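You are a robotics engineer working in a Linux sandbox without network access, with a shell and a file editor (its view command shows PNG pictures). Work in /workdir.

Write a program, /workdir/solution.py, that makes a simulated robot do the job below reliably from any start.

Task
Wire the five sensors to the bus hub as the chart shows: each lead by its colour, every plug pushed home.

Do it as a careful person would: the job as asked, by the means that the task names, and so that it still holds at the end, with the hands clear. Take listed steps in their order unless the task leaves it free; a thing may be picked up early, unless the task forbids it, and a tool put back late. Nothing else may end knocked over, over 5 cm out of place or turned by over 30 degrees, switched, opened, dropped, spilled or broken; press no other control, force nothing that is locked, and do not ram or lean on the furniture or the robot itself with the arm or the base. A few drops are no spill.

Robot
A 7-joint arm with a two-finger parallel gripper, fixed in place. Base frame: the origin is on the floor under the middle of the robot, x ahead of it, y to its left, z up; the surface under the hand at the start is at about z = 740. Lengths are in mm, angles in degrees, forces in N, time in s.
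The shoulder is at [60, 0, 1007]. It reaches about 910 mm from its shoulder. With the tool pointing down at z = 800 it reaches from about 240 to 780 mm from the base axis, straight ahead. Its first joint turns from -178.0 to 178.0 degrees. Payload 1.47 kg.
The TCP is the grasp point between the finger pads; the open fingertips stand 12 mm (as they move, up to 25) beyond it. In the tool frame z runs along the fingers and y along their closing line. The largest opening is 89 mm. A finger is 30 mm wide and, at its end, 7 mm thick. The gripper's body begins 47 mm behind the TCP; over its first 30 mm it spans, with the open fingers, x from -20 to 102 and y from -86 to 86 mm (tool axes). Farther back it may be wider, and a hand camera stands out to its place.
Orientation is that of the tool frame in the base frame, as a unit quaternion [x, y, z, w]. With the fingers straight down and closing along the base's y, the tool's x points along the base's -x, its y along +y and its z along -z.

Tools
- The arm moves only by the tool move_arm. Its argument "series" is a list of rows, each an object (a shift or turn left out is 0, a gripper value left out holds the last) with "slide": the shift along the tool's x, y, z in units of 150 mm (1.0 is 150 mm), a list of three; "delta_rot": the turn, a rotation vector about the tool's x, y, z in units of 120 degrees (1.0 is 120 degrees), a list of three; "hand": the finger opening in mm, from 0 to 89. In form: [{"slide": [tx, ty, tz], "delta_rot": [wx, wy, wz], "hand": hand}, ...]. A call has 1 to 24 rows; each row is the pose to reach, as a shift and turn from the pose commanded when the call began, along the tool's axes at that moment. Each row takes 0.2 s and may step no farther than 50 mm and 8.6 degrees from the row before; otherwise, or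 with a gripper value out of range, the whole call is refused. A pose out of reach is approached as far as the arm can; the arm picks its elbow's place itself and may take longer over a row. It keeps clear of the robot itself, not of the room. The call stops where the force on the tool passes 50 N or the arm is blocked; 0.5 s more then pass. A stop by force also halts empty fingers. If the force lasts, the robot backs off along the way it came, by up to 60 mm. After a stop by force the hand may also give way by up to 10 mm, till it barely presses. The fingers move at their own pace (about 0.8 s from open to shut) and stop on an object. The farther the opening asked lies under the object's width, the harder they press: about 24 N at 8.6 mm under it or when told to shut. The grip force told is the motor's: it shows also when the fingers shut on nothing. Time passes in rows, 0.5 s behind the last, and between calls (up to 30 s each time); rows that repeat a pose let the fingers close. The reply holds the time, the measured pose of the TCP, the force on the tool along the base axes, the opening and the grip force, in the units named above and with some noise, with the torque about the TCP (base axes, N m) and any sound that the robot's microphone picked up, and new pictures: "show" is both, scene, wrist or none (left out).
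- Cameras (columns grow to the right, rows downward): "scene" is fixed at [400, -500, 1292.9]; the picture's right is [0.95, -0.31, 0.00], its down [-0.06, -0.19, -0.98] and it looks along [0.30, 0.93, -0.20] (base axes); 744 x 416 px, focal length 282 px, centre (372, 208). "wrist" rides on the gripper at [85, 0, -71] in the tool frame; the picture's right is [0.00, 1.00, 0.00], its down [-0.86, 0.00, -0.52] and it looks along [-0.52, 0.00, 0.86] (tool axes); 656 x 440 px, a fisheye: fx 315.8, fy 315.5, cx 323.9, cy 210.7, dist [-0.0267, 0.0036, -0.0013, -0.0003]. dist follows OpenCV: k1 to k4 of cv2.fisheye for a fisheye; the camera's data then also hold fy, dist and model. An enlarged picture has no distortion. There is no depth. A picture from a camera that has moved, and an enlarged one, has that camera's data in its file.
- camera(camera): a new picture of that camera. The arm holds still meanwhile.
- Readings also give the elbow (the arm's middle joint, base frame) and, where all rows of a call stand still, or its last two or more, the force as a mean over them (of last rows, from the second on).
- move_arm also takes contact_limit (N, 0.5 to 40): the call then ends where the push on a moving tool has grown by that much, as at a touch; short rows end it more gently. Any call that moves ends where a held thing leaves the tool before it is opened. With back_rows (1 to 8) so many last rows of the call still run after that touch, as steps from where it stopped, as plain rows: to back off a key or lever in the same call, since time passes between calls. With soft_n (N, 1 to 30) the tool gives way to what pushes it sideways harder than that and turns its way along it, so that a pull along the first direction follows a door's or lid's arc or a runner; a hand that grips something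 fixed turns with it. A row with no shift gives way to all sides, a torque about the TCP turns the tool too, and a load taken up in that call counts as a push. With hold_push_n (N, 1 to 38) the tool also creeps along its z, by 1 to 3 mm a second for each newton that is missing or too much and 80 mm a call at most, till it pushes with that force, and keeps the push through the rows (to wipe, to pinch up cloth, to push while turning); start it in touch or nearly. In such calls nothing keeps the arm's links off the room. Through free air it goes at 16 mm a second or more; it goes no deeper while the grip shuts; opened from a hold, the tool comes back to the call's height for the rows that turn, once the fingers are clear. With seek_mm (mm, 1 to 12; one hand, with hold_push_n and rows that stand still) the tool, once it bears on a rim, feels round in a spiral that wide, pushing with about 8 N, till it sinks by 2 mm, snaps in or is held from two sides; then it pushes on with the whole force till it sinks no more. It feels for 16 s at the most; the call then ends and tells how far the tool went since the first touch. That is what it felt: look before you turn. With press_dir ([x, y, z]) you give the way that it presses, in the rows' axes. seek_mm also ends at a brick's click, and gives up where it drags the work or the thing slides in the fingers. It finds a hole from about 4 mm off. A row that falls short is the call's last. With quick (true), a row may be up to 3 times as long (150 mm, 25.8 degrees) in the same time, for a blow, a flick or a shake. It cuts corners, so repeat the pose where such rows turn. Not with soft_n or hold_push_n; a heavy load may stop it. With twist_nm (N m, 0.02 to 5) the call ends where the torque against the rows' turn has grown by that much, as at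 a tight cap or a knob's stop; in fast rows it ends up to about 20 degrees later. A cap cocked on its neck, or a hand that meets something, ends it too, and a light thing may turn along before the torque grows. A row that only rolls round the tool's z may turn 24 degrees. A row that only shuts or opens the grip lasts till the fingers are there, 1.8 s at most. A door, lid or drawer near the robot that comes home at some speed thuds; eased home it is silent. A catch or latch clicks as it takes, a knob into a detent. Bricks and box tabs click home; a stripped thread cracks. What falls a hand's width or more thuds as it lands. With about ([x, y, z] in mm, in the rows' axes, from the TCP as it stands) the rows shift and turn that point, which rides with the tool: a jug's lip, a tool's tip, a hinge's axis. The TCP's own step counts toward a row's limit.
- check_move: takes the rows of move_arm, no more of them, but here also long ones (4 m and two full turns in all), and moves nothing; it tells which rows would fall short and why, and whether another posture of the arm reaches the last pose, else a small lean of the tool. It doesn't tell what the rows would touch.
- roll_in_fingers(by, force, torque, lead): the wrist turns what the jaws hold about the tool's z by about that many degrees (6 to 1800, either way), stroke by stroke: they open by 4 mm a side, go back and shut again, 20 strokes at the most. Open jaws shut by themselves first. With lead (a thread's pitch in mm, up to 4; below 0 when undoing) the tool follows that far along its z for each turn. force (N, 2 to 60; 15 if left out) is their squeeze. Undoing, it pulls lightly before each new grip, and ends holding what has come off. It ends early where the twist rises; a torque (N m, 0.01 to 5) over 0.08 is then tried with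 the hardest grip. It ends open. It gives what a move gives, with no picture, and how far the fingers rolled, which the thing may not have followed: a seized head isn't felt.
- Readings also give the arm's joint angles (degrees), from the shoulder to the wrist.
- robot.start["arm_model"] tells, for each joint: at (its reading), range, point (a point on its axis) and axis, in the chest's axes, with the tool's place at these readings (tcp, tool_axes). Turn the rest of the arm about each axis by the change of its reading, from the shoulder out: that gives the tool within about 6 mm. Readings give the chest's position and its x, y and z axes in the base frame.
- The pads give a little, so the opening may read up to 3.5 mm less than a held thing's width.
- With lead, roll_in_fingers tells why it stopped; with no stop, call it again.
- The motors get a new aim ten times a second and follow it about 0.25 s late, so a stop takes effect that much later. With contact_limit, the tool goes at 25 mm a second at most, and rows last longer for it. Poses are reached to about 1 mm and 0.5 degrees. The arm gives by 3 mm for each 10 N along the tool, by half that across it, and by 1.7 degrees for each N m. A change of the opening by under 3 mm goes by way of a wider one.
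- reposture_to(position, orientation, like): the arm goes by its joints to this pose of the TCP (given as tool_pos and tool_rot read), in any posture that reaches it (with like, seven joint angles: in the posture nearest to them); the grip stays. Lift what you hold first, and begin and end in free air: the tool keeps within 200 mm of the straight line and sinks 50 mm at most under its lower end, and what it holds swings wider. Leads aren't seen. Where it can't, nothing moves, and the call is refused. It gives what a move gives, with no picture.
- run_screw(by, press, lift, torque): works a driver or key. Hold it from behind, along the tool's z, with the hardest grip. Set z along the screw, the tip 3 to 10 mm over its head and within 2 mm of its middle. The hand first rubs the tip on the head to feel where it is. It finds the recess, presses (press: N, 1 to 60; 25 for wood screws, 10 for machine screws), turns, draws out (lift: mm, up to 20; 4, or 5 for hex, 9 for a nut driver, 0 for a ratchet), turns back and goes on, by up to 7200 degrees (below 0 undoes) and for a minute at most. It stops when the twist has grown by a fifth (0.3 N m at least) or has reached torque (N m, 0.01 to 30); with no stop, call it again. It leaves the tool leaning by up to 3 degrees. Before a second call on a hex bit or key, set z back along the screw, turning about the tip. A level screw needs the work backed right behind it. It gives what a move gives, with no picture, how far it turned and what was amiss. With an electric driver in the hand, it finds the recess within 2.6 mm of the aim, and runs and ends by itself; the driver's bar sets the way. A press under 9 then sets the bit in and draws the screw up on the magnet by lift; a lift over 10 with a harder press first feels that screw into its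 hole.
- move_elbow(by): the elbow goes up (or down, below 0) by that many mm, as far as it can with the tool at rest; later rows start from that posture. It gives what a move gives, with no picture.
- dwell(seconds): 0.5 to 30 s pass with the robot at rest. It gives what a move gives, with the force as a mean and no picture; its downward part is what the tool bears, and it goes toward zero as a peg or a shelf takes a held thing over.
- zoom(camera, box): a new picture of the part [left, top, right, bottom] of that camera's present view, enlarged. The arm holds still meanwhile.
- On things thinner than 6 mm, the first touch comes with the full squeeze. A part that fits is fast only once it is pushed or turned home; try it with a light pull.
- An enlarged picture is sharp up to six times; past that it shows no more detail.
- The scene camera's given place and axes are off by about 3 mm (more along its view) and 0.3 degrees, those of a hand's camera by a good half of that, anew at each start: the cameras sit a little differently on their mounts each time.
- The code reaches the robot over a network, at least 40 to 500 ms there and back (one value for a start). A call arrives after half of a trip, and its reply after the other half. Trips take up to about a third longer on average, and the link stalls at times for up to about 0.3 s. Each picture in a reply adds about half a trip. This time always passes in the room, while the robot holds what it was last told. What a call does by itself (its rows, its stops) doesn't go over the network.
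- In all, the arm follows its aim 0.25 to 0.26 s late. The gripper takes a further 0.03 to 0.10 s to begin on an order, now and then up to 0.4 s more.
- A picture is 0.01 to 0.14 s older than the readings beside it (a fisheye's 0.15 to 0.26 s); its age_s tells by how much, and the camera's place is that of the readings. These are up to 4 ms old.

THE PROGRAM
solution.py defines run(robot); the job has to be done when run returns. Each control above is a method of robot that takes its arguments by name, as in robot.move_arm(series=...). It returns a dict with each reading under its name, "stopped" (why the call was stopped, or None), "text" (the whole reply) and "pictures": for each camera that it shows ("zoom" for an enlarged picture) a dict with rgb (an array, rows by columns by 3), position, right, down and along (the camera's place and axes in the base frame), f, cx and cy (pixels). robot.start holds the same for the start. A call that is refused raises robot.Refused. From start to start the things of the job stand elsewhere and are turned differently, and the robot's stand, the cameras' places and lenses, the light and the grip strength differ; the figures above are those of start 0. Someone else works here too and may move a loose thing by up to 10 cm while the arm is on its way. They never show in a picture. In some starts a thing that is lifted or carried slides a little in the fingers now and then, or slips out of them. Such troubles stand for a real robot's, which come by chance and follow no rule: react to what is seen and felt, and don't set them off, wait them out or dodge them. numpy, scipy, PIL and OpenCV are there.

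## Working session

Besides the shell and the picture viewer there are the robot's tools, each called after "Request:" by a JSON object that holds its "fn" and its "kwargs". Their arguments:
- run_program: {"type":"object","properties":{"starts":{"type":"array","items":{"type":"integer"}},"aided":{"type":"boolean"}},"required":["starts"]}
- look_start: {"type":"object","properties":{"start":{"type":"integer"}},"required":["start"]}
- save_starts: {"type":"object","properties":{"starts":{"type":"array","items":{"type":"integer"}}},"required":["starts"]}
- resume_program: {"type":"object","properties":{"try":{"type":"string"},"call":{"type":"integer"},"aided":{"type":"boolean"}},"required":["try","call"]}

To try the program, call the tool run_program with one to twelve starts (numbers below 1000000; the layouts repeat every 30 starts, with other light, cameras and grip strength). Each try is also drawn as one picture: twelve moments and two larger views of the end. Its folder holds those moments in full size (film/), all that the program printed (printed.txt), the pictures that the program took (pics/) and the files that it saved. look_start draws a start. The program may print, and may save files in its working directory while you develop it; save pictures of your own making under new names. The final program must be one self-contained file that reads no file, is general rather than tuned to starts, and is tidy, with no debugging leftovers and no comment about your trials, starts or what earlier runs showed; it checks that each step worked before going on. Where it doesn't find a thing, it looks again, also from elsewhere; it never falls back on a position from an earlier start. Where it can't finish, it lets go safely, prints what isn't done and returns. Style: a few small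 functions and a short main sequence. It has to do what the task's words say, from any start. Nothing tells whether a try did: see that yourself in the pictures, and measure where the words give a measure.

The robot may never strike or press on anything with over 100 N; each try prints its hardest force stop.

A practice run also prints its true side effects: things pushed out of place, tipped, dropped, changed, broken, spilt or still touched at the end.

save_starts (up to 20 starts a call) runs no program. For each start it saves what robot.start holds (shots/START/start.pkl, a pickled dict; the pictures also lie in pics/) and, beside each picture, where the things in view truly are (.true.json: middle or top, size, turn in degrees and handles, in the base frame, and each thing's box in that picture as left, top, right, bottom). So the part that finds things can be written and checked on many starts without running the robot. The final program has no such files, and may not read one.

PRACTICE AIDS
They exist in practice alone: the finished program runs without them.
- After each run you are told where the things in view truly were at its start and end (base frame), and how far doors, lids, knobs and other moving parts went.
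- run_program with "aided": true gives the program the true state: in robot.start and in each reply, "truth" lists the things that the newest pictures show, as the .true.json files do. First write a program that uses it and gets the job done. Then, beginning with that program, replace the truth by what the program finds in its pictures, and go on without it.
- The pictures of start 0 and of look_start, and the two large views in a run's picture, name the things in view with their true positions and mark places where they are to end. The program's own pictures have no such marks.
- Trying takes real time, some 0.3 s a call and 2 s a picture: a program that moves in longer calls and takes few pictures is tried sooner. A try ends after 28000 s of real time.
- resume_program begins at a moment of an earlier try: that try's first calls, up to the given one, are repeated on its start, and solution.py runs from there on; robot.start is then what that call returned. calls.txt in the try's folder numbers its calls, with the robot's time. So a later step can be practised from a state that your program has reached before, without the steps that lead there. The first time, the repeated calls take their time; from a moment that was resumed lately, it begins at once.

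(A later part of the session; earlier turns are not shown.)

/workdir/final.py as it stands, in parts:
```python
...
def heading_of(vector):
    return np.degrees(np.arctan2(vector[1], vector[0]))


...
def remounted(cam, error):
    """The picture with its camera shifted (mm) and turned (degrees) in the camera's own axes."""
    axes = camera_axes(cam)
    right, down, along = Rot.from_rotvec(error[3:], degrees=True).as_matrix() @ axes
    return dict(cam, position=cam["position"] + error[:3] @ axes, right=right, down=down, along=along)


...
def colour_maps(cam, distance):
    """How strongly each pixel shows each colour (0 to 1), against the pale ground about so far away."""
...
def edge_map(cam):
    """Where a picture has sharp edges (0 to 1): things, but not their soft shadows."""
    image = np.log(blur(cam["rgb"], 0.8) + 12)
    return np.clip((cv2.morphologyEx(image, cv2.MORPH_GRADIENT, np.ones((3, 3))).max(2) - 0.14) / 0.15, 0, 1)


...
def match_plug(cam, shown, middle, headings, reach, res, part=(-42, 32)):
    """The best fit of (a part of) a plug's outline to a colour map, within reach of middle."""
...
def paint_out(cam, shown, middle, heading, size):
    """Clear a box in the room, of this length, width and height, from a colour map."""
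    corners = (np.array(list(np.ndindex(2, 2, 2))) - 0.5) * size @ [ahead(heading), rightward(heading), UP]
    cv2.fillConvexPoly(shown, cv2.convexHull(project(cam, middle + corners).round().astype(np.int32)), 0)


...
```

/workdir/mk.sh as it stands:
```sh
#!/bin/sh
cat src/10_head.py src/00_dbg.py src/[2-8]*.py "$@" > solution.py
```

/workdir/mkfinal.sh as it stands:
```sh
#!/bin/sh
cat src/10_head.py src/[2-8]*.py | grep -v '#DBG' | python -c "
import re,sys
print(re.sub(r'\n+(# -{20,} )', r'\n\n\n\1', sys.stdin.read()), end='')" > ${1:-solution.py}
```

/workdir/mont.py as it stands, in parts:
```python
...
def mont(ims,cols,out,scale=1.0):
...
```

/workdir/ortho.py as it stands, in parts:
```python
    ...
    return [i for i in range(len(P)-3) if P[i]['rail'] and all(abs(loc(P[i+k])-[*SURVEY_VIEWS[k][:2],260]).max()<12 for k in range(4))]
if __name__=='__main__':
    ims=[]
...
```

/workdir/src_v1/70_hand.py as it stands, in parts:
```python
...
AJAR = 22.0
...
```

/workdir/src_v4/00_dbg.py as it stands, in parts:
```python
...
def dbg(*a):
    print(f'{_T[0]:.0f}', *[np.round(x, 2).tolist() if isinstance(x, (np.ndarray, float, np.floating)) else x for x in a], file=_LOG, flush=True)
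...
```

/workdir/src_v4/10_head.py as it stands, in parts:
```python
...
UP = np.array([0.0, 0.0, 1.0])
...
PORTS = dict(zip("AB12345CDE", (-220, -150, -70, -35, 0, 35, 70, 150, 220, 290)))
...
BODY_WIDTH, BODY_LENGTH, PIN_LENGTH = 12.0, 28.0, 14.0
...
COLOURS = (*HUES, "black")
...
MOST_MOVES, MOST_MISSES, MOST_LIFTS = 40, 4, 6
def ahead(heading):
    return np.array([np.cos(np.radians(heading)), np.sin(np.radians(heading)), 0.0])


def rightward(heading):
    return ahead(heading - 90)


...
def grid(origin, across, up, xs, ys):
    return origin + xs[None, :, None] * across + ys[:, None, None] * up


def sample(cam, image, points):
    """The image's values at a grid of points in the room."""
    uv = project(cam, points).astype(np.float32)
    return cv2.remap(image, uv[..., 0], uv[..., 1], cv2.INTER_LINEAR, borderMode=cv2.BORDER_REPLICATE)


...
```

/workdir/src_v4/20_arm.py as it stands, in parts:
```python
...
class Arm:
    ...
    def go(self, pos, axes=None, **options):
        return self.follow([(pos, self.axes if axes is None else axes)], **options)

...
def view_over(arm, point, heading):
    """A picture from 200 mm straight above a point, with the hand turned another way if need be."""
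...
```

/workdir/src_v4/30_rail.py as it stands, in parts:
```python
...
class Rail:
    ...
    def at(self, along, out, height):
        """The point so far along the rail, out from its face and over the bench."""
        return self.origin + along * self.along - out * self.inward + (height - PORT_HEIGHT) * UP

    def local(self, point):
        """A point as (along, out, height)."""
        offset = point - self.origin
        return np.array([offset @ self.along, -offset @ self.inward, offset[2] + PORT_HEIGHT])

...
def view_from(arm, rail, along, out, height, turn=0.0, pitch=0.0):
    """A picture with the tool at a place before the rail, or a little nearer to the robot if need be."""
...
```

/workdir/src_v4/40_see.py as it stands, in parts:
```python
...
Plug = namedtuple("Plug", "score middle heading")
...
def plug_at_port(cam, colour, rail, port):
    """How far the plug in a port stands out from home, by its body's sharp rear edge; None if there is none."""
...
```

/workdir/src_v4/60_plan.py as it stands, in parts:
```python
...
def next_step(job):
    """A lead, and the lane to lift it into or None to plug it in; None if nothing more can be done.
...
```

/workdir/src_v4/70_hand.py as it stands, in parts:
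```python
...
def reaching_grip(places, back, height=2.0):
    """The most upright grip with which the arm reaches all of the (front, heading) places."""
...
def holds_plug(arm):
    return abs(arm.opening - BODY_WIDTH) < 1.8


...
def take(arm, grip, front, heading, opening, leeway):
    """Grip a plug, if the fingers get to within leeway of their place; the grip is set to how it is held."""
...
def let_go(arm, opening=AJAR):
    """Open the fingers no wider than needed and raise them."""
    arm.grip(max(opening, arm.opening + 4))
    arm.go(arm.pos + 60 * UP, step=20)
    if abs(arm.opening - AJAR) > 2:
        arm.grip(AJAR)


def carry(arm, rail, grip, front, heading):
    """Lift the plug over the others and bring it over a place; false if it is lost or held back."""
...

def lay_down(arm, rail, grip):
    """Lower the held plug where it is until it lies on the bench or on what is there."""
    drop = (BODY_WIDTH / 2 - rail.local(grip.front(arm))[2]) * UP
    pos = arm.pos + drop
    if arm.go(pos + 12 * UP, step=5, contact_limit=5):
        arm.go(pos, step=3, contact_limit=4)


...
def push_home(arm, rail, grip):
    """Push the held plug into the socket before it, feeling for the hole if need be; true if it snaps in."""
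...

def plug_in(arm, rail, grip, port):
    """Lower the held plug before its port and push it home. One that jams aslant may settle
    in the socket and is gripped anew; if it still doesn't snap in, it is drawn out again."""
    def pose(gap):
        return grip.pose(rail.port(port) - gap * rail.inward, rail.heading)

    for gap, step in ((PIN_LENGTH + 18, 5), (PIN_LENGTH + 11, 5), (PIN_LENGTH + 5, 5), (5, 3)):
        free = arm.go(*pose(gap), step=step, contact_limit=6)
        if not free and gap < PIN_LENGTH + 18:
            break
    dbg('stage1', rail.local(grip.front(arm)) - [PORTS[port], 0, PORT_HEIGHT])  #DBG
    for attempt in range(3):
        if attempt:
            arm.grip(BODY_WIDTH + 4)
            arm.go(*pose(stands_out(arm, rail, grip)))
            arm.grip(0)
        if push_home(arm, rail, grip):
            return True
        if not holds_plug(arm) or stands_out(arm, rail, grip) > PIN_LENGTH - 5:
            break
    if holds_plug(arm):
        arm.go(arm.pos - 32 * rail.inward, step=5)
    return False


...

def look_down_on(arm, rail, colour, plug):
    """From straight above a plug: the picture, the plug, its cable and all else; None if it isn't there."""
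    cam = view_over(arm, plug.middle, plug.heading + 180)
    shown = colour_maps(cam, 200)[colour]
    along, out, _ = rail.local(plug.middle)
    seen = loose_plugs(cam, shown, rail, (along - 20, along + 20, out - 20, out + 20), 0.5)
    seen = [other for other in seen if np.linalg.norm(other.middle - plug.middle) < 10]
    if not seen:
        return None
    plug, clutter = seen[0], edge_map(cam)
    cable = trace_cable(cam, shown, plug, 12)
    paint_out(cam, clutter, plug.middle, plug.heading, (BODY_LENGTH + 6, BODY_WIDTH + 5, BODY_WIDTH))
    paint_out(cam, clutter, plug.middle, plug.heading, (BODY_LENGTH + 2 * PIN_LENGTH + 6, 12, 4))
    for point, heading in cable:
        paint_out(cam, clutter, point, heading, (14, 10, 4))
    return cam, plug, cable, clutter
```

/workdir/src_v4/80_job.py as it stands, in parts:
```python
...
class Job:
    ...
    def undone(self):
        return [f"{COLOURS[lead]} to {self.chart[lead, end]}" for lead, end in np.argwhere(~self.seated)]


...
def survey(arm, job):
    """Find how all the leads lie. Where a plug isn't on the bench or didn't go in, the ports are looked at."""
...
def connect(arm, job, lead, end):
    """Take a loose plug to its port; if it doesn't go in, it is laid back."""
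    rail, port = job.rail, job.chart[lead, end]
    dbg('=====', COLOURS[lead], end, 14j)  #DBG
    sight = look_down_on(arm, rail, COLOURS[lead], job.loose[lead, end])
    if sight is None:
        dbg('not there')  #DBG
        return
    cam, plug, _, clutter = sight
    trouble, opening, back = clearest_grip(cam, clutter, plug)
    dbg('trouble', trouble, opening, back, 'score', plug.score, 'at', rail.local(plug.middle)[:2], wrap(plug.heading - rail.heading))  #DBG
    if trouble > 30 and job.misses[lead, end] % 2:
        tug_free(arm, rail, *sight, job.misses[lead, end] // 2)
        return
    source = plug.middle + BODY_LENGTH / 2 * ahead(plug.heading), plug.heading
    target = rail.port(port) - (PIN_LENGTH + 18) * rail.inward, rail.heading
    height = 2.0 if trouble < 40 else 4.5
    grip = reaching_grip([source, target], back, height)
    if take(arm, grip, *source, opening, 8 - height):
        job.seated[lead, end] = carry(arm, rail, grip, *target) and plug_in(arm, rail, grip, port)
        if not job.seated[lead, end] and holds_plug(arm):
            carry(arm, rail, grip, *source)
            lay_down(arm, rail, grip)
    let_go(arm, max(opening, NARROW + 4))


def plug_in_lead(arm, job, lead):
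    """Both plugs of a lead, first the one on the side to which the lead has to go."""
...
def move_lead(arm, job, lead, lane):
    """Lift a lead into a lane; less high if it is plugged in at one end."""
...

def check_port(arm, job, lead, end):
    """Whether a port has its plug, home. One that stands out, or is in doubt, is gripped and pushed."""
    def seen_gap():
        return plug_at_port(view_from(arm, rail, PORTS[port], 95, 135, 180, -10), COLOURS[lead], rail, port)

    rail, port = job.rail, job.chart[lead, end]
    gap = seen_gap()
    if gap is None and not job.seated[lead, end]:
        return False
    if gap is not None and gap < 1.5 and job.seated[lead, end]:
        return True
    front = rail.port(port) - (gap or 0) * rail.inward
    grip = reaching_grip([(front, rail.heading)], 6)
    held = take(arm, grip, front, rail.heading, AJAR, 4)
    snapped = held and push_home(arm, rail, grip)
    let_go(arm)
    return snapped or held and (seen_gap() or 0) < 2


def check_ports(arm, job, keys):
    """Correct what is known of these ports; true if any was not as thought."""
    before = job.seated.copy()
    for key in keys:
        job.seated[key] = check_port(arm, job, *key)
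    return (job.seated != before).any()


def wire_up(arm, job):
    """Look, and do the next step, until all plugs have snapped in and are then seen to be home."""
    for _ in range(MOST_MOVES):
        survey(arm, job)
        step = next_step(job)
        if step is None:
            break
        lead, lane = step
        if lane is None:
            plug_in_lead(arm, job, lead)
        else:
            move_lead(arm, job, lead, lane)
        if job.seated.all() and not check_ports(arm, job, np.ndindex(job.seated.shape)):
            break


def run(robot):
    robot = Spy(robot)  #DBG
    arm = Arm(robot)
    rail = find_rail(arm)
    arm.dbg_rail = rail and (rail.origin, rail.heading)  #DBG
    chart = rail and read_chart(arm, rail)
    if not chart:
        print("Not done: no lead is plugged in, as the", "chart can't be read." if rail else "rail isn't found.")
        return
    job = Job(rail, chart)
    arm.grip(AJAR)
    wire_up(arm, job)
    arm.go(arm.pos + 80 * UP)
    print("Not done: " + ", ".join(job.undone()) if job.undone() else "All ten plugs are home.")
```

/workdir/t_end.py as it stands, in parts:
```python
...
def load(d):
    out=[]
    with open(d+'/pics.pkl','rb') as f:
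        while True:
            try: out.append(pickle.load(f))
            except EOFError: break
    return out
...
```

```bash
cd /workdir && python - <<'E'
import re
p='src/70_hand.py'; s=open(p).read()
s=s.replace('''def plug_in(arm, rail, grip, port):
''','''def draw_back(arm, heading, rise=0.0):
    """Draw the held plug back along itself, out of its socket or from under a cable; true if it comes."""
    return arm.go(arm.pos - 32 * ahead(heading) + rise * UP, step=5, contact_limit=20) and holds_plug(arm)


def plug_in(arm, rail, grip, port):
''')
s=s.replace('''        arm.go(arm.pos - 32 * rail.inward, step=5)
    return False
''','''        draw_back(arm, rail.heading)
    return False
''')
s=s.replace('''def lay_down(arm, rail, grip):
    """Lower the held plug where it is until it lies on the bench or on what is there."""
    drop = (BODY_WIDTH / 2 - rail.local(grip.front(arm))[2]) * UP
    pos = arm.pos + drop
''','''def lay_down(arm, rail, grip, front, heading):
    """Bring the held plug over a place and lower it until it lies on the bench or on what is there."""
    carry(arm, rail, grip, front, heading)
    pos = arm.pos + (BODY_WIDTH / 2 - rail.local(grip.front(arm))[2]) * UP
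''')
s=s.replace('''def look_down_on(''','''def might_hook(cam, clutter, plug):
    """Whether something lies by a plug's front or pin, which would come along if the plug rose straight up."""
    beside = grid(plug.middle, rightward(plug.heading), ahead(plug.heading),
                  np.arange(-12, 13.0), np.arange(BODY_LENGTH / 2 + PIN_LENGTH + 3))
    dbg('hook', sample(cam, clutter, beside).sum())  #DBG
    return sample(cam, clutter, beside).sum() > 20


def look_down_on(''')
open(p,'w').write(s)

p='src/80_job.py'; s=open(p).read()
s=s.replace('''    if take(arm, grip, *source, opening, 8 - height):
        job.seated[lead, end] = carry(arm, rail, grip, *target) and plug_in(arm, rail, grip, port)
        if not job.seated[lead, end] and holds_plug(arm):
            carry(arm, rail, grip, *source)
            lay_down(arm, rail, grip)
''','''    if take(arm, grip, *source, opening, 8 - height):
        if might_hook(cam, clutter, plug):
            draw_back(arm, plug.heading, 3)
        job.seated[lead, end] = carry(arm, rail, grip, *target) and plug_in(arm, rail, grip, port)
        if not job.seated[lead, end] and holds_plug(arm):
            lay_down(arm, rail, grip, *source)
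''')
a=s.index('def check_port('); b=s.index('def check_ports(')
s=s[:a]+'''def check_port(arm, job, lead, end):
    """Whether a port has its plug: snapped in and seen flush. One in doubt is pushed home or plugged in anew,
    and laid on the bench if it still doesn't snap in."""
    rail, port = job.rail, job.chart[lead, end]
    gap = plug_at_port(view_from(arm, rail, PORTS[port], 95, 135, 180, -10), COLOURS[lead], rail, port)
    if gap is None and not job.seated[lead, end]:
        return False
    if gap is not None and gap < 1.5 and job.seated[lead, end]:
        return True
    front = rail.port(port) - (gap or 0) * rail.inward
    grip = reaching_grip([(front, rail.heading)], 6)
    home = take(arm, grip, front, rail.heading, AJAR, 4) and push_home(arm, rail, grip)
    if not home and holds_plug(arm) and draw_back(arm, rail.heading):
        home = plug_in(arm, rail, grip, port)
        if not home and holds_plug(arm):
            lay_down(arm, rail, grip, rail.at(PORTS[port], 110, 0), rail.heading)
    let_go(arm)
    return home


'''+s[b:]
a=s.index('def wire_up('); b=s.index('def run(')
s=s[:a]+'''def do_step(arm, job, lead, lane):
    if lane is None:
        plug_in_lead(arm, job, lead)
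    else:
        move_lead(arm, job, lead, lane)


def wire_up(arm, job):
    """Look, and do the next step, until all plugs have snapped in and are then seen to be home."""
    for _ in range(MOST_MOVES):
        survey(arm, job)
        step = next_step(job)
        if step:
            do_step(arm, job, *step)
        elif job.undone():
            break
        if job.seated.all() and not check_ports(arm, job, np.ndindex(job.seated.shape)):
            break


'''+s[b:]
open(p,'w').write(s)
E
diff -r src_v4 src; cat lg.py; head -c 1500 runs/026_start45014/log.txt; wc -l runs/026_start45014/calls.txt; tail -3 runs/026_start45014/calls.txt
```

```text
diff -r src_v4/70_hand.py src/70_hand.py
80,83c80,83
< def lay_down(arm, rail, grip):
<     """Lower the held plug where it is until it lies on the bench or on what is there."""
<     drop = (BODY_WIDTH / 2 - rail.local(grip.front(arm))[2]) * UP
<     pos = arm.pos + drop
---
> def lay_down(arm, rail, grip, front, heading):
>     """Bring the held plug over a place and lower it until it lies on the bench or on what is there."""
>     carry(arm, rail, grip, front, heading)
>     pos = arm.pos + (BODY_WIDTH / 2 - rail.local(grip.front(arm))[2]) * UP
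105a106,110
> def draw_back(arm, heading, rise=0.0):
>     """Draw the held plug back along itself, out of its socket or from under a cable; true if it comes."""
>     return arm.go(arm.pos - 32 * ahead(heading) + rise * UP, step=5, contact_limit=20) and holds_plug(arm)
> 
> 
127c132
<         arm.go(arm.pos - 32 * rail.inward, step=5)
---
>         draw_back(arm, rail.heading)
141a147,154
> 
> 
> def might_hook(cam, clutter, plug):
>     """Whether something lies by a plug's front or pin, which would come along if the plug rose straight up."""
>     beside = grid(plug.middle, rightward(plug.heading), ahead(plug.heading),
>                   np.arange(-12, 13.0), np.arange(BODY_LENGTH / 2 + PIN_LENGTH + 3))
>     dbg('hook', sample(cam, clutter, beside).sum())  #DBG
>     return sample(cam, clutter, beside).sum() > 20
diff -r src_v4/80_job.py src/80_job.py
81a82,83
>         if might_hook(cam, clutter, plug):
>             draw_back(arm, plug.heading, 3)
84,85c86
<             carry(arm, rail, grip, *source)
<             lay_down(arm, rail, grip)
---
>             lay_down(arm, rail, grip, *source)
118,121c119,120
<     """Whether a port has its plug, home. One that stands out, or is in doubt, is gripped and pushed."""
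<     def seen_gap():
<         return plug_at_port(view_from(arm, rail, PORTS[port], 95, 135, 180, -10), COLOURS[lead], rail, port)
< 
---
>     """Whether a port has its plug: snapped in and seen flush. One in doubt is pushed home or plugged in anew,
>     and laid on the bench if it still doesn't snap in."""
123c122
<     gap = seen_gap()
---
>     gap = plug_at_port(view_from(arm, rail, PORTS[port], 95, 135, 180, -10), COLOURS[lead], rail, port)
130,131c129,133
<     held = take(arm, grip, front, rail.heading, AJAR, 4)
<     snapped = held and push_home(arm, rail, grip)
---
>     home = take(arm, grip, front, rail.heading, AJAR, 4) and push_home(arm, rail, grip)
>     if not home and holds_plug(arm) and draw_back(arm, rail.heading):
>         home = plug_in(arm, rail, grip, port)
>         if not home and holds_plug(arm):
>             lay_down(arm, rail, grip, rail.at(PORTS[port], 110, 0), rail.heading)
133c135
<     return snapped or held and (seen_gap() or 0) < 2
---
>     return home
143a146,152
> def do_step(arm, job, lead, lane):
>     if lane is None:
>         plug_in_lead(arm, job, lead)
>     else:
>         move_lead(arm, job, lead, lane)
> 
> 
149c158,160
<         if step is None:
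---
>         if step:
>             do_step(arm, job, *step)
>         elif job.undone():
151,155d161
<         lead, lane = step
<         if lane is None:
<             plug_in_lead(arm, job, lead)
<         else:
<             move_lead(arm, job, lead, lane)
import sys,re
def show(d,lo=0,hi=1e9,full=False):
    out='';last=None;t=0
    for l in open(d+'/log.txt'):
        l=l.rstrip()
        if l.startswith('      .'):
            m=re.search(r"\] (\[['\"].*)$",l)
            e=m.group(1) if m else ''
            if e!=last and e and lo<=t<=hi:
                for k,w in (('pop','POP'),('left the tool','SLIP'),('out of reach','REACH'),('blocked','BLOCK'),('passed','FORCE'),('thud','THUD'),('short','SHORT')):
                    if k in e: out+=' <'+w+'>'
                if 'changed by as much' in e: out+='^'
            last=e; continue
        t,_,r=l.partition(' '); t=float(t)
        if not lo<=t<=hi: continue
        if r.startswith('pic '):
            out=re.sub(r' #\d+$','',out)+' #'+r.split()[1]; continue
        if r.startswith('SEEN'):
            if full: out+='\n   '+r
            continue
        r=r.replace(', ',',')
        if r.startswith('trouble'):
            w=r.split(); r=f'@{re.sub(r"[.]\d+","",w[7])}{float(w[8]):.0f}'+(f' T{float(w[1]):.0f}/{w[2][:2]}/{w[3]}' if float(w[1])>15 else '')+(f' sc{float(w[5]):.2f}' if float(w[5])<0.85 else '')
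        elif r.startswith('down'):
            v=eval(r[5:]); r=f'dn{v[2]:.1f}' if abs(v[2])>1.2 else ''
        elif r.startswith('shut'): r='' if abs(float(r[5:])-12)<0.6 else r
        elif r.startswith('stage1'):
            v=eval(r[7:]); r=f's1 {v[1]:.0f}' if v[1]>8 else ''
        elif r.startswith('pushed'):
            v=eval(r.split()[1]); r=('snap' if 'snap' in r else 'NOSNAP')+(f'{v[1]:.0f}' if abs(v[1]+1)>2 else '')
        elif r.startswith('port '):
            w=r.split(); r=f'{w[1]}:{float(w[4]):.1f}'+(f'(sc{float(w[2]):.2f},{float(w[3]):.1f})' if float(w[2])<0.85 or abs(float(w[3]))>1.5 else '')
        elif r.startswith('tug'): r='TUG'+re.sub(r'[.]\d+','',r[3:])
        elif r.startswith('spot at'): r=r[8:].replace('.0','').replace(' bend ','b')
        elif r.startswith(('done','spot','wires','carried True')): r=''
        r=re.sub(r'(\.\d\d)\d+',r'\1',r)
        if r.startswith('plan'): out+=f'\n{t:.0f} '+(r if full else ' '.join(r.split()[:3]))
        elif r.startswith('====='):
            w=r.split(); g=complex(w[3]); out+=f"\n{t:.0f} {w[1][:3]}{'LR'[int(w[2])]}"+(f'>{g.real:.0f},{g.imag:.0f}' if g.imag!=14 else '')
        elif r: out+=' '+r
    print(d[5:],out if full else out.replace('\n',' | '))
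for d in sys.argv[1:]:
    if d!='-f':
        d,*r=d.split(':'); show('runs/'+d.replace('_','_start'),*map(float,r),full='-f' in sys.argv)
      . 1490.7 [256.6, 231.5, 1080.2] F [0.6, -0.5, 0.2] o 22.0 q [49, -38, 1, 133, 0, 81, 5] 
      . 1491.7 [256.5, 231.5, 1080.0] F [-0.2, 0.0, -0.2] o 22.0 q [49, -38, 1, 133, 0, 81, 5] 
1492 pic 0 fisheye
1492 spot None 0.32 [440.88, 382.14, 772.0] 43.62
      . 1497.5 [297.9, 351.2, 1049.8] F [-0.8, -0.5, -0.6] o 22.0 q [77, -11, -19, 115, -4, 76, -156] 
      . 1498.5 [297.9, 351.2, 1050.0] F [-0.2, 0.0, 0.1] o 22.0 q [77, -11, -19, 115, -4, 76, -156] 
1498 pic 1 fisheye
1498 spot 0 0.51 [335.59, 559.23, 772.0] 45.96
      . 1502.4 [302.3, 473.1, 1010.6] F [-0.2, -0.3, 0.3] o 22.0 q [61, 11, 2, 97, 0, 73, -162] 
      . 1503.4 [302.2, 473.2, 1010.4] F [-0.1, -0.1, -0.1] o 22.0 q [61, 11, 2, 97, 0, 73, -162] 
1503 pic 2 fisheye
1503 spot again 0.55 [334.3, 559.98, 772.0] 44.28
      . 1507.0 [228.4, 581.8, 875.4] F [0.1, 0.0, 0.1] o 22.0 q [46, 26, 31, 108, -25, 38, -152] 
      . 1508.1 [228.6, 581.7, 875.5] F [-0.1, -0.2, 0.1] o 22.0 q [46, 26, 31, 108, -25, 38, -153] 
1508 pic 3 fisheye
      . 1510.9 [276.7, 461.3, 889.7] F [0.4, -0.6, 0.5] o 22.0 q [96, 3, -29, 136, -44, 21, -109] 
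      . 1512.0 [276.7, 461.3, 889.8] F [0.2, 0.2, 0.0] o 22.0 q [96, 3, -29, 136, -44, 21, -109] 
1512 pic 4 fisheye
      . 1514.0 [417.0, 403.7, 875.6] F [-0.8, -0.2, -0.2] o 22.0 q [39, 15, 12, 117, -14, 42, -129] 
      . 1515.0 [417.5, 403.4, 875.1] F [0.2, -0.0, 0.1] o 22.0 q [39, 15, 12, 117, -14, 42, -129] 
1515 pic 5 fisheye
      . 1518.6 [410.3, 439.1, 890.0] F [1.2, -1.0, 0.0955 runs/026_start45014/calls.txt
953 1654.6 s reposture_to
954 1655.6 s dwell
955 1655.7 s camera
```

```bash
cd /workdir && python - <<'E'
p='src/70_hand.py'; s=open(p).read()
s=s.replace('''def draw_back(arm, heading, rise=0.0):
    """Draw the held plug back along itself, out of its socket or from under a cable; true if it comes."""
    return arm.go(arm.pos - 32 * ahead(heading) + rise * UP, step=5, contact_limit=20) and holds_plug(arm)
''','''def draw_out(arm, rail):
    """Draw the held plug out of its socket; true if it comes."""
    return arm.go(arm.pos - 32 * rail.inward, step=5, contact_limit=25) and holds_plug(arm)
''').replace("draw_back(arm, rail.heading)","draw_out(arm, rail)")
open(p,'w').write(s)
p='src/80_job.py'; s=open(p).read()
s=s.replace("draw_back(arm, rail.heading)","draw_out(arm, rail)").replace("            draw_back(arm, plug.heading, 3)\n","            arm.go(arm.pos - 32 * ahead(plug.heading) + 3 * UP, step=5, contact_limit=5)\n")
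open(p,'w').write(s)
E
./mkfinal.sh final.py
cat > t_hook.py <<'E'
import glob,json,pickle,sys
from final import *
from multiprocessing import Pool
def f(a):
    j=json.load(open(a)); 
    if not 944<j['position'][2]<949 or j['along'][2]>-0.9: return None
    cam={k:(np.array(v) if isinstance(v,list) else v) for k,v in j.items()}
    cam['rgb']=cv2.imread(a[:-4]+'png')[...,::-1].copy()
    mid=cam['position']-200*UP; maps=colour_maps(cam,200)
    h=heading_of(-cam['down'])
    best=max(((match_plug(cam,maps[c],mid,h+np.array([-54,-45,-36,-9,0,9,36,45,54]),6,1.5),c) for c in COLOURS),key=lambda x:x[0].score)
    plug,c=best
    if plug.score<0.6: return None
    plug=match_plug(cam,maps[c],plug.middle,plug.heading+np.arange(-6,6.1,1),3,0.5)
    clutter=edge_map(cam)
    paint_out(cam, clutter, plug.middle, plug.heading, (BODY_LENGTH + 6, BODY_WIDTH + 5, BODY_WIDTH))
    paint_out(cam, clutter, plug.middle, plug.heading, (BODY_LENGTH + 2 * PIN_LENGTH + 6, 12, 4))
    beside = grid(plug.middle, rightward(plug.heading), ahead(plug.heading), np.arange(-12, 13.0), np.arange(BODY_LENGTH / 2 + PIN_LENGTH + 3))
    im=sample(cam,cam['rgb'],grid(plug.middle, rightward(plug.heading), ahead(plug.heading), np.arange(-35, 35,.33), np.arange(50,-45,-.33)))
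    return a,float(sample(cam,clutter,beside).sum()),im
if __name__=='__main__':
    fs=[a for a in sorted(glob.glob('runs/02[345]_*/pics/*wrist.json'))]
    r=[x for x in Pool(4).map(f,fs,20) if x]
    r.sort(key=lambda x:-x[1]); print(len(r)); print(np.round([x[1] for x in r]).astype(int).tolist())
    from mont import mont
    ims=[]
    for a,v,im in r[:40]:
        im=im[...,::-1].copy(); cv2.putText(im,f"{v:.0f} {a.split('/')[1][9:]}",(2,16),0,0.6,(255,0,0),2); ims.append(im)
    mont(ims,8,'v/a.png',1.0)
E
time python t_hook.py
```

```text
309
[50, 40, 38, 32, 24, 17, 14, 14, 14, 10, 9, 9, 8, 8, 7, 7, 6, 6, 5, 4, 4, 4, 4, 4, 4, 3, 3, 3, 3, 3, 3, 3, 3, 3, 2, 2, 2, 2, 2, 2, 2, 2, 2, 2, 2, 1, 1, 1, 1, 1, 1, 1, 1, 1, 1, 1, 1, 1, 1, 1, 1, 1, 0, 0, 0, 0, 0, 0, 0, 0, 0, 0, 0, 0, 0, 0, 0, 0, 0, 0, 0, 0, 0, 0, 0, 0, 0, 0, 0, 0, 0, 0, 0, 0, 0, 0, 0, 0, 0, 0, 0, 0, 0, 0, 0, 0, 0, 0, 0, 0, 0, 0, 0, 0, 0, 0, 0, 0, 0, 0, 0, 0, 0, 0, 0, 0, 0, 0, 0, 0, 0, 0, 0, 0, 0, 0, 0, 0, 0, 0, 0, 0, 0, 0, 0, 0, 0, 0, 0, 0, 0, 0, 0, 0, 0, 0, 0, 0, 0, 0, 0, 0, 0, 0, 0, 0, 0, 0, 0, 0, 0, 0, 0, 0, 0, 0, 0, 0, 0, 0, 0, 0, 0, 0, 0, 0, 0, 0, 0, 0, 0, 0, 0, 0, 0, 0, 0, 0, 0, 0, 0, 0, 0, 0, 0, 0, 0, 0, 0, 0, 0, 0, 0, 0, 0, 0, 0, 0, 0, 0, 0, 0, 0, 0, 0, 0, 0, 0, 0, 0, 0, 0, 0, 0, 0, 0, 0, 0, 0, 0, 0, 0, 0, 0, 0, 0, 0, 0, 0, 0, 0, 0, 0, 0, 0, 0, 0, 0, 0, 0, 0, 0, 0, 0, 0, 0, 0, 0, 0, 0, 0, 0, 0, 0, 0, 0, 0, 0, 0, 0, 0, 0, 0, 0, 0, 0, 0, 0, 0, 0, 0, 0, 0, 0, 0, 0, 0, 0, 0, 0, 0, 0, 0, 0, 0, 0, 0, 0, 0]
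real	0m34.811s
user	1m5.190s
sys	0m1.900s
```

View /workdir/v/a.png

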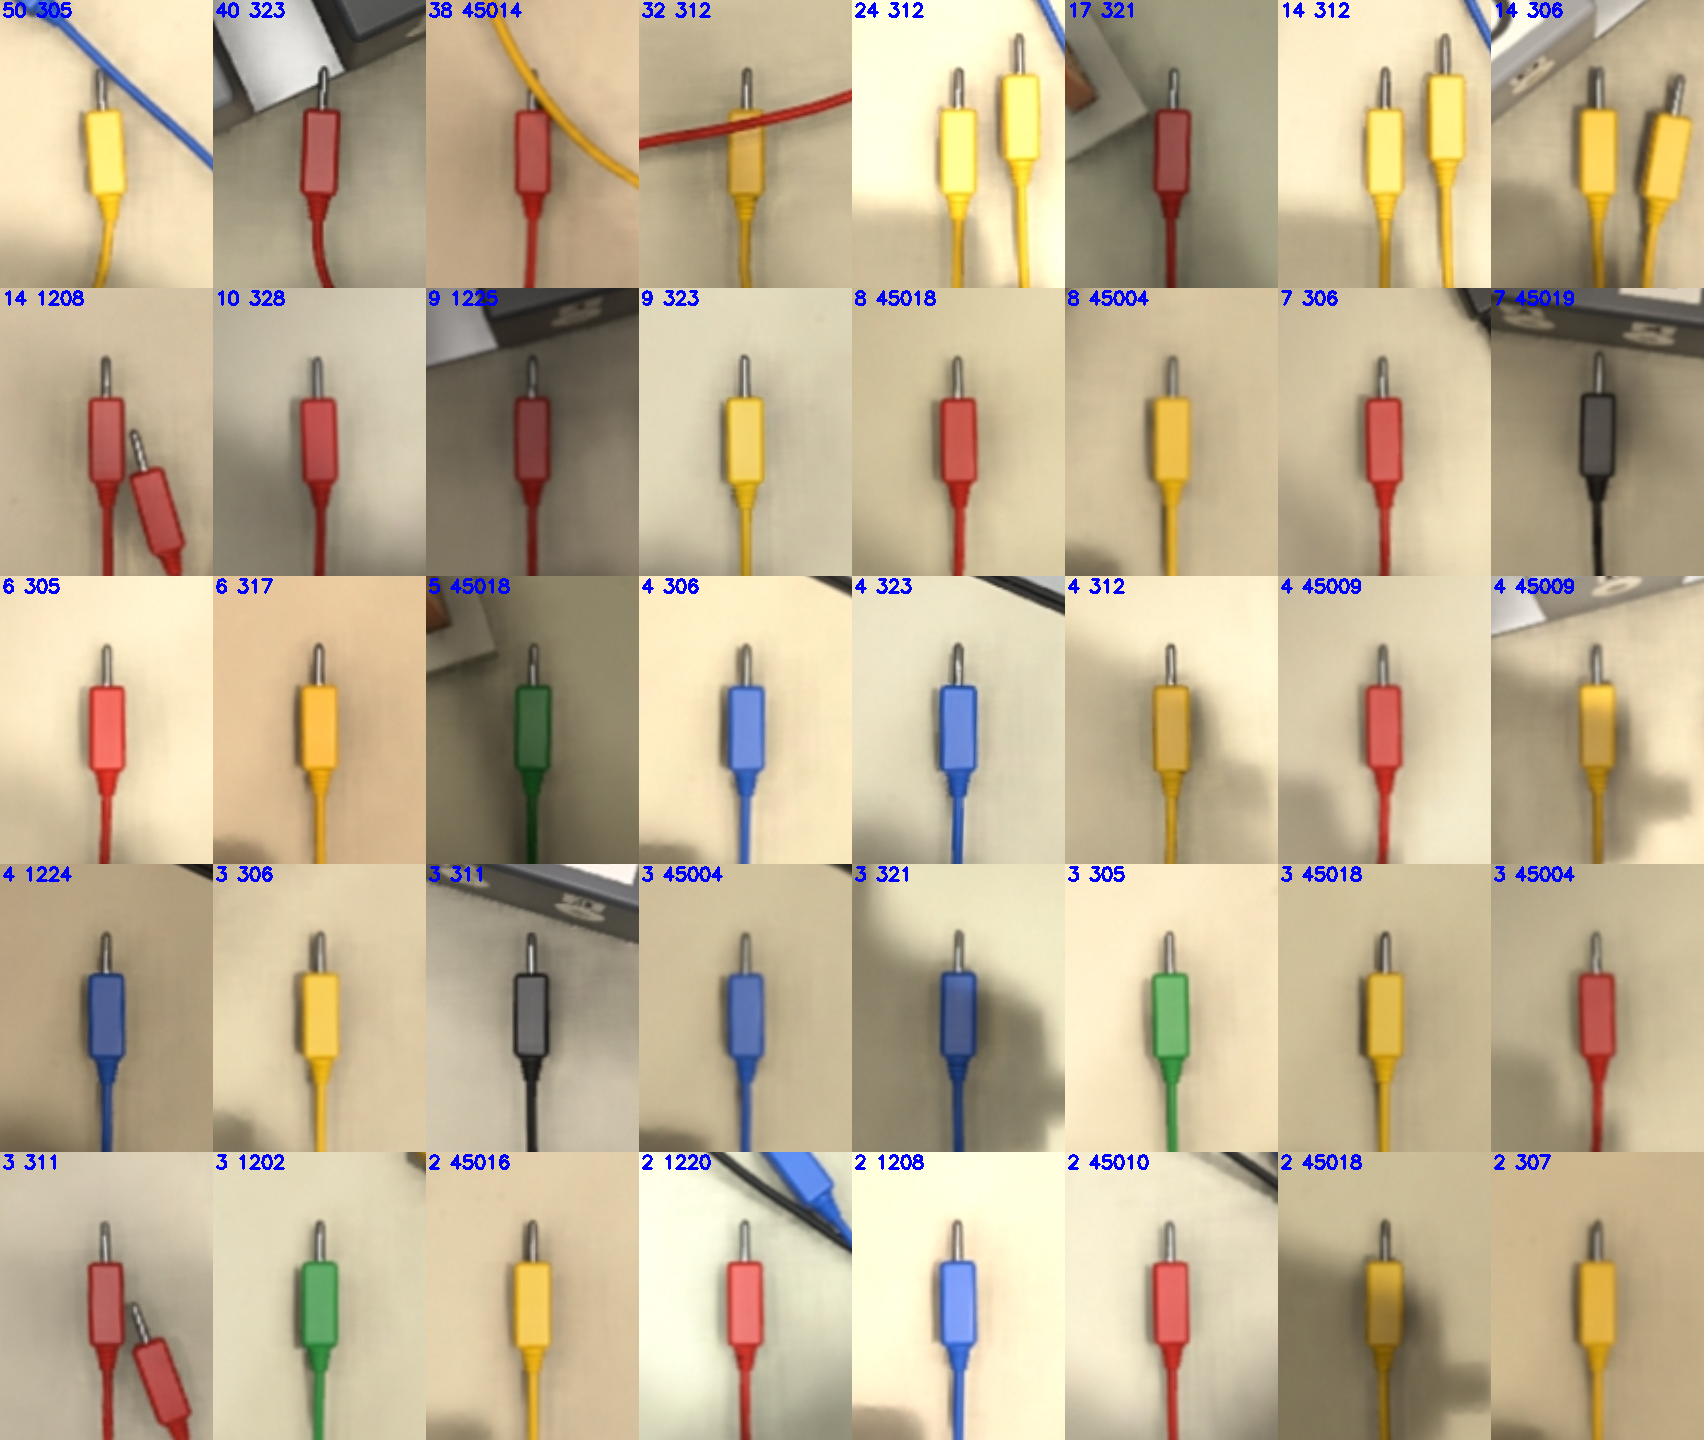

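```bash
cd /workdir && sed -i 's/return sample(cam, clutter, beside).sum() > 20/return sample(cam, clutter, beside).sum() > 15/' src/70_hand.py && cat > ex13.py <<'E'

# ---- fault injection for practice only: a pin is slid under a plugged-in cable
_connect = connect; _might = might_hook; _todo = [True, False, True]; _blind = [False]
def might_hook(*a):
    r = _might(*a)
    if _blind[0]:
        _blind[0] = False; return False
    return r
def connect(arm, job, lead, end):
    rail = job.rail; plug = job.loose[lead, end]; here = rail.local(plug.middle)[0]
    others = [(abs(job.ports[l, e] - job.ports[lead, end]), l, e) for l in range(5) if job.seated[l].all() for e in (0, 1)]
    others = [o for o in others if abs(job.ports[o[1], o[2]] - here) < 200 and abs(job.ports[o[1], o[2]] - job.ports[lead].mean()) < 170]
    if _todo and others and not job.misses[lead].any():
        _, l, e = min(others); a = job.ports[l, e]
        cam = view_over(arm, rail.at(a, 85, 12), rail.heading + 180)
        xs = np.arange(-25, 26.0)
        row = sample(cam, colour_maps(cam, 200)[COLOURS[l]], grid(rail.at(a, 85, 14), rail.along, rail.inward, xs, np.arange(-1, 2.0))).mean(0)
        h = rail.heading + (-55 if here < a else 55)
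        front = rail.at(a + xs[row.argmax()], 85, 6) - 6 * ahead(h)
        sight = look_down_on(arm, rail, COLOURS[lead], plug)
        if sight and row.max() > 0.3:
            p = sight[1]; src = p.middle + 14 * ahead(p.heading), p.heading
            grip = reaching_grip([src, (front, h)], 8)
            if take(arm, grip, *src, AJAR, 6):
                lay_down(arm, rail, grip, front - 25 * ahead(h), h)
                arm.go(arm.pos + 25 * ahead(h) + 0.5 * UP, step=5, contact_limit=6)
                job.loose[lead, end] = Plug(1, front - 14 * ahead(h), h)
                _blind[0] = not _todo.pop(0)
                dbg('FAULT under', COLOURS[l], 'blind' if _blind[0] else 'seeing')
            let_go(arm)
    _connect(arm, job, lead, end)
E
./mk.sh ex13.py && python -c "import solution"
```

```text
(no output)
```

Request:
{"fn": "run_program", "kwargs": {"starts": [14,4,9,16,18,20]}}

```text
start 14: the program ran to its end; ended at 1055 s after 609 calls; force stops 0; side effects: none; picture: runs/027_start14/film.png
truly, at the start (base frame, mm): red lead middle [84.0, 485.0, 742.0]; red plug middle [201.0, 540.0, 746.0], turned -75.0 degrees; red plug middle [214.0, 494.0, 746.0], turned -75.0 degrees; yellow lead middle [402.0, 250.0, 742.0]; yellow plug middle [501.0, 330.0, 746.0], turned -61.0 degrees; yellow plug middle [528.0, 289.0, 746.0], turned -64.0 degrees; green lead middle [295.0, 282.0, 742.0]; green plug middle [366.0, 394.0, 746.0], turned -34.0 degrees; green plug middle [392.0, 361.0, 746.0], turned -45.0 degrees; blue lead middle [197.0, 500.0, 742.0]; blue plug middle [192.0, 630.0, 746.0], turned -9.0 degrees; blue plug middle [240.0, 623.0, 746.0], turned -8.0 degrees; black lead middle [264.0, 397.0, 742.0]; black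 plug middle [327.0, 511.0, 746.0], turned -40.0 degrees; black plug middle [364.0, 480.0, 746.0], turned -40.0 degrees
truly, at the end (base frame, mm): red lead middle [167.0, 544.0, 754.0]; red plug middle [225.0, 663.0, 772.0], turned -45.0 degrees; red plug middle [281.0, 607.0, 772.0], turned -45.0 degrees; yellow lead middle [318.0, 418.0, 756.0]; yellow plug middle [306.0, 582.0, 772.0], turned -45.0 degrees; yellow plug middle [486.0, 402.0, 772.0], turned -45.0 degrees; green lead middle [173.0, 552.0, 758.0]; green plug middle [175.0, 713.0, 772.0], turned -45.0 degrees; green plug middle [331.0, 557.0, 772.0], turned -45.0 degrees; blue lead middle [368.0, 366.0, 757.0]; blue plug middle [356.0, 532.0, 772.0], turned -45.0 degrees; blue plug middle [536.0, 352.0, 772.0], turned -45.0 degrees; black lead middle [319.0, 392.0, 753.0]; black plug middle [380.0, 508.0, 772.0], turned -45.0 degrees; black plug middle [437.0, 451.0, 772.0], turned -45.0 degrees
The yellow plug for port D didn't go in at this attempt.
The yellow plug for port D didn't go in at this attempt.
Something was heard to fall.
All ten plugs are home.

start 4: the program ran to its end; ended at 1410 s after 602 calls; force stops 0; side effects: none; picture: runs/027_start4/film.png
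truly, at the start (base frame, mm): red lead middle [267.0, 273.0, 742.0]; red plug middle [298.0, 399.0, 746.0], turned -25.0 degrees; red plug middle [342.0, 378.0, 746.0], turned -25.0 degrees; yellow lead middle [529.0, 132.0, 742.0]; yellow plug middle [604.0, 238.0, 746.0], turned -46.0 degrees; yellow plug middle [638.0, 204.0, 746.0], turned -46.0 degrees; green lead middle [420.0, 241.0, 742.0]; green plug middle [498.0, 345.0, 746.0], turned -47.0 degrees; green plug middle [530.0, 310.0, 746.0], turned -47.0 degrees; blue lead middle [156.0, 406.0, 742.0]; blue plug middle [211.0, 523.0, 746.0], turned -36.0 degrees; blue plug middle [250.0, 495.0, 746.0], turned -36.0 degrees; black lead middle [337.0, 342.0, 743.0]; black plug middle [419.0, 441.0, 746.0], turned -52.0 degrees; black plug middle [449.0, 403.0, 746.0], turned -52.0 degrees; orange brush block middle [81.0, 612.0, 777.0], turned -45.0 degrees
truly, at the end (base frame, mm): red lead middle [279.0, 436.0, 751.0]; red plug middle [331.0, 557.0, 772.0], turned -45.0 degrees; red plug middle [387.0, 501.0, 772.0], turned -45.0 degrees; yellow lead middle [425.0, 313.0, 756.0]; yellow plug middle [412.0, 476.0, 772.0], turned -45.0 degrees; yellow plug middle [592.0, 296.0, 772.0], turned -45.0 degrees; green lead middle [279.0, 446.0, 756.0]; green plug middle [281.0, 607.0, 772.0], turned -45.0 degrees; green plug middle [437.0, 451.0, 772.0], turned -45.0 degrees; blue lead middle [474.0, 260.0, 757.0]; blue plug middle [462.0, 426.0, 772.0], turned -45.0 degrees; blue plug middle [642.0, 246.0, 772.0], turned -45.0 degrees; black lead middle [426.0, 287.0, 752.0]; black plug middle [486.0, 402.0, 772.0], turned -45.0 degrees; black plug middle [543.0, 345.0, 772.0], turned -45.0 degrees
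The yellow plug for port D didn't go in at this attempt.
All ten plugs are home.

start 9: the program ran to its end; ended at 1298 s after 605 calls; force stops 0; side effects: none; picture: runs/027_start9/film.png
truly, at the start (base frame, mm): red lead middle [279.0, 343.0, 742.0]; red plug middle [332.0, 464.0, 746.0], turned -32.0 degrees; red plug middle [366.0, 434.0, 746.0], turned -35.0 degrees; yellow lead middle [467.0, 204.0, 742.0]; yellow plug middle [566.0, 289.0, 746.0], turned -60.0 degrees; yellow plug middle [590.0, 247.0, 746.0], turned -60.0 degrees; green lead middle [320.0, 231.0, 742.0]; green plug middle [431.0, 298.0, 746.0], turned -69.0 degrees; green plug middle [448.0, 253.0, 746.0], turned -69.0 degrees; blue lead middle [144.0, 507.0, 742.0]; blue plug middle [226.0, 607.0, 746.0], turned -50.0 degrees; blue plug middle [257.0, 571.0, 746.0], turned -50.0 degrees; black lead middle [359.0, 311.0, 743.0]; black plug middle [460.0, 395.0, 746.0], turned -58.0 degrees; black plug middle [481.0, 352.0, 746.0], turned -66.0 degrees; orange brush block middle [81.0, 612.0, 777.0], turned -45.0 degrees
truly, at the end (base frame, mm): red lead middle [276.0, 437.0, 752.0]; red plug middle [331.0, 557.0, 772.0], turned -45.0 degrees; red plug middle [387.0, 501.0, 772.0], turned -45.0 degrees; yellow lead middle [425.0, 313.0, 756.0]; yellow plug middle [412.0, 476.0, 772.0], turned -45.0 degrees; yellow plug middle [593.0, 295.0, 772.0], turned -45.0 degrees; green lead middle [279.0, 446.0, 757.0]; green plug middle [281.0, 607.0, 772.0], turned -45.0 degrees; green plug middle [437.0, 451.0, 772.0], turned -45.0 degrees; blue lead middle [474.0, 260.0, 756.0]; blue plug middle [462.0, 426.0, 772.0], turned -45.0 degrees; blue plug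 middle [642.0, 246.0, 772.0], turned -45.0 degrees; black lead middle [425.0, 286.0, 752.0]; black plug middle [486.0, 402.0, 772.0], turned -45.0 degrees; black plug middle [543.0, 345.0, 772.0], turned -45.0 degrees
The yellow plug for port D didn't go in at this attempt.
The yellow plug for port D didn't go in at this attempt.
All ten plugs are home.

start 16: the program ran to its end; ended at 1156 s after 670 calls; force stops 0; side effects: none; picture: runs/027_start16/film.png
truly, at the start (base frame, mm): red lead middle [258.0, 436.0, 744.0]; red plug middle [336.0, 539.0, 746.0], turned -47.0 degrees; red plug middle [369.0, 504.0, 746.0], turned -46.0 degrees; yellow lead middle [532.0, 151.0, 742.0]; yellow plug middle [568.0, 275.0, 746.0], turned -26.0 degrees; yellow plug middle [611.0, 254.0, 746.0], turned -26.0 degrees; green lead middle [400.0, 202.0, 742.0]; green plug middle [462.0, 316.0, 746.0], turned -39.0 degrees; green plug middle [500.0, 286.0, 746.0], turned -39.0 degrees; blue lead middle [201.0, 439.0, 742.0]; blue plug middle [241.0, 566.0, 746.0], turned -27.0 degrees; blue plug middle [275.0, 540.0, 746.0], turned -29.0 degrees; black lead middle [341.0, 286.0, 742.0]; black plug middle [409.0, 396.0, 746.0], turned -42.0 degrees; black plug middle [445.0, 364.0, 746.0], turned -42.0 degrees
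truly, at the end (base frame, mm): red lead middle [315.0, 471.0, 751.0]; red plug middle [366.0, 593.0, 772.0], turned -45.0 degrees; red plug middle [423.0, 536.0, 772.0], turned -45.0 degrees; yellow lead middle [460.0, 350.0, 756.0]; yellow plug middle [448.0, 511.0, 772.0], turned -45.0 degrees; yellow plug middle [628.0, 331.0, 772.0], turned -45.0 degrees; green lead middle [314.0, 482.0, 757.0]; green plug middle [317.0, 642.0, 772.0], turned -45.0 degrees; green plug middle [472.0, 486.0, 772.0], turned -45.0 degrees; blue lead middle [510.0, 295.0, 756.0]; blue plug middle [497.0, 462.0, 772.0], turned -45.0 degrees; blue plug middle [677.0, 281.0, 772.0], turned -45.0 degrees; black lead middle [462.0, 321.0, 752.0]; black plug middle [522.0, 437.0, 772.0], turned -45.0 degrees; black plug middle [578.0, 380.0, 772.0], turned -45.0 degrees
The yellow plug for port D didn't go in at this attempt.
All ten plugs are home.

start 18: the program ran to its end; ended at 1255 s after 634 calls; force stops 0; side effects: none; picture: runs/027_start18/film.png
truly, at the start (base frame, mm): red lead middle [155.0, 404.0, 742.0]; red plug middle [261.0, 479.0, 746.0], turned -65.0 degrees; red plug middle [281.0, 436.0, 746.0], turned -65.0 degrees; yellow lead middle [525.0, 119.0, 742.0]; yellow plug middle [550.0, 247.0, 746.0], turned -22.0 degrees; yellow plug middle [595.0, 229.0, 746.0], turned -22.0 degrees; green lead middle [225.0, 276.0, 742.0]; green plug middle [322.0, 362.0, 746.0], turned -59.0 degrees; green plug middle [347.0, 320.0, 746.0], turned -59.0 degrees; blue lead middle [79.0, 559.0, 742.0]; blue plug middle [189.0, 628.0, 746.0], turned -68.0 degrees; blue plug middle [206.0, 584.0, 746.0], turned -68.0 degrees; black lead middle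 [342.0, 346.0, 743.0]; black plug middle [436.0, 416.0, 746.0], turned -46.0 degrees; black plug middle [470.0, 382.0, 746.0], turned -46.0 degrees
truly, at the end (base frame, mm): red lead middle [233.0, 476.0, 754.0]; red plug middle [295.0, 592.0, 772.0], turned -45.0 degrees; red plug middle [352.0, 536.0, 772.0], turned -45.0 degrees; yellow lead middle [388.0, 348.0, 755.0]; yellow plug middle [377.0, 511.0, 772.0], turned -45.0 degrees; yellow plug middle [557.0, 331.0, 772.0], turned -45.0 degrees; green lead middle [242.0, 482.0, 760.0]; green plug middle [246.0, 642.0, 772.0], turned -45.0 degrees; green plug middle [401.0, 486.0, 772.0], turned -45.0 degrees; blue lead middle [439.0, 295.0, 756.0]; blue plug middle [426.0, 462.0, 772.0], turned -45.0 degrees; blue plug middle [607.0, 281.0, 772.0], turned -45.0 degrees; black lead middle [374.0, 347.0, 753.0]; black plug middle [451.0, 437.0, 772.0], turned -45.0 degrees; black plug middle [508.0, 380.0, 772.0], turned -45.0 degrees
The green lead didn't get to its lane at this attempt.
The green lead didn't get to its lane at this attempt.
The yellow plug for port D didn't go in at this attempt.
All ten plugs are home.

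start 20: the program ran to its end; ended at 1382 s after 679 calls; force stops 0; side effects: none; picture: runs/027_start20/film.png
truly, at the start (base frame, mm): red lead middle [436.0, 249.0, 746.0]; red plug middle [565.0, 244.0, 746.0], turned -105.0 degrees; red plug middle [553.0, 197.0, 746.0], turned -105.0 degrees; yellow lead middle [412.0, -67.0, 743.0]; yellow plug middle [542.0, -85.0, 746.0], turned -107.0 degrees; yellow plug middle [525.0, -130.0, 746.0], turned -109.0 degrees; green lead middle [428.0, -24.0, 743.0]; green plug middle [549.0, 26.0, 746.0], turned -74.0 degrees; green plug middle [553.0, -8.0, 746.0], turned -74.0 degrees; blue lead middle [346.0, 293.0, 742.0]; blue plug middle [471.0, 330.0, 746.0], turned -84.0 degrees; blue plug middle [476.0, 282.0, 746.0], turned -84.0 degrees; black lead middle [399.0, 154.0, 742.0]; black plug middle [529.0, 156.0, 746.0], turned -100.0 degrees; black plug middle [521.0, 109.0, 746.0], turned -100.0 degrees
truly, at the end (base frame, mm): red lead middle [453.0, 267.0, 757.0]; red plug middle [578.0, 310.0, 772.0], turned -90.0 degrees; red plug middle [578.0, 230.0, 772.0], turned -90.0 degrees; yellow lead middle [469.0, 68.0, 757.0]; yellow plug middle [578.0, 195.0, 772.0], turned -90.0 degrees; yellow plug middle [578.0, -60.0, 772.0], turned -90.0 degrees; green lead middle [466.0, 264.0, 753.0]; green plug middle [578.0, 380.0, 772.0], turned -90.0 degrees; green plug middle [578.0, 160.0, 772.0], turned -90.0 degrees; blue lead middle [468.0, -3.0, 757.0]; blue plug middle [578.0, 125.0, 772.0], turned -90.0 degrees; blue plug middle [578.0, -130.0, 772.0], turned -90.0 degrees; black lead middle [453.0, 52.0, 752.0]; black plug middle [578.0, 90.0, 772.0], turned -90.0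 degrees; black plug middle [578.0, 10.0, 772.0], turned -90.0 degrees
All ten plugs are home.
```

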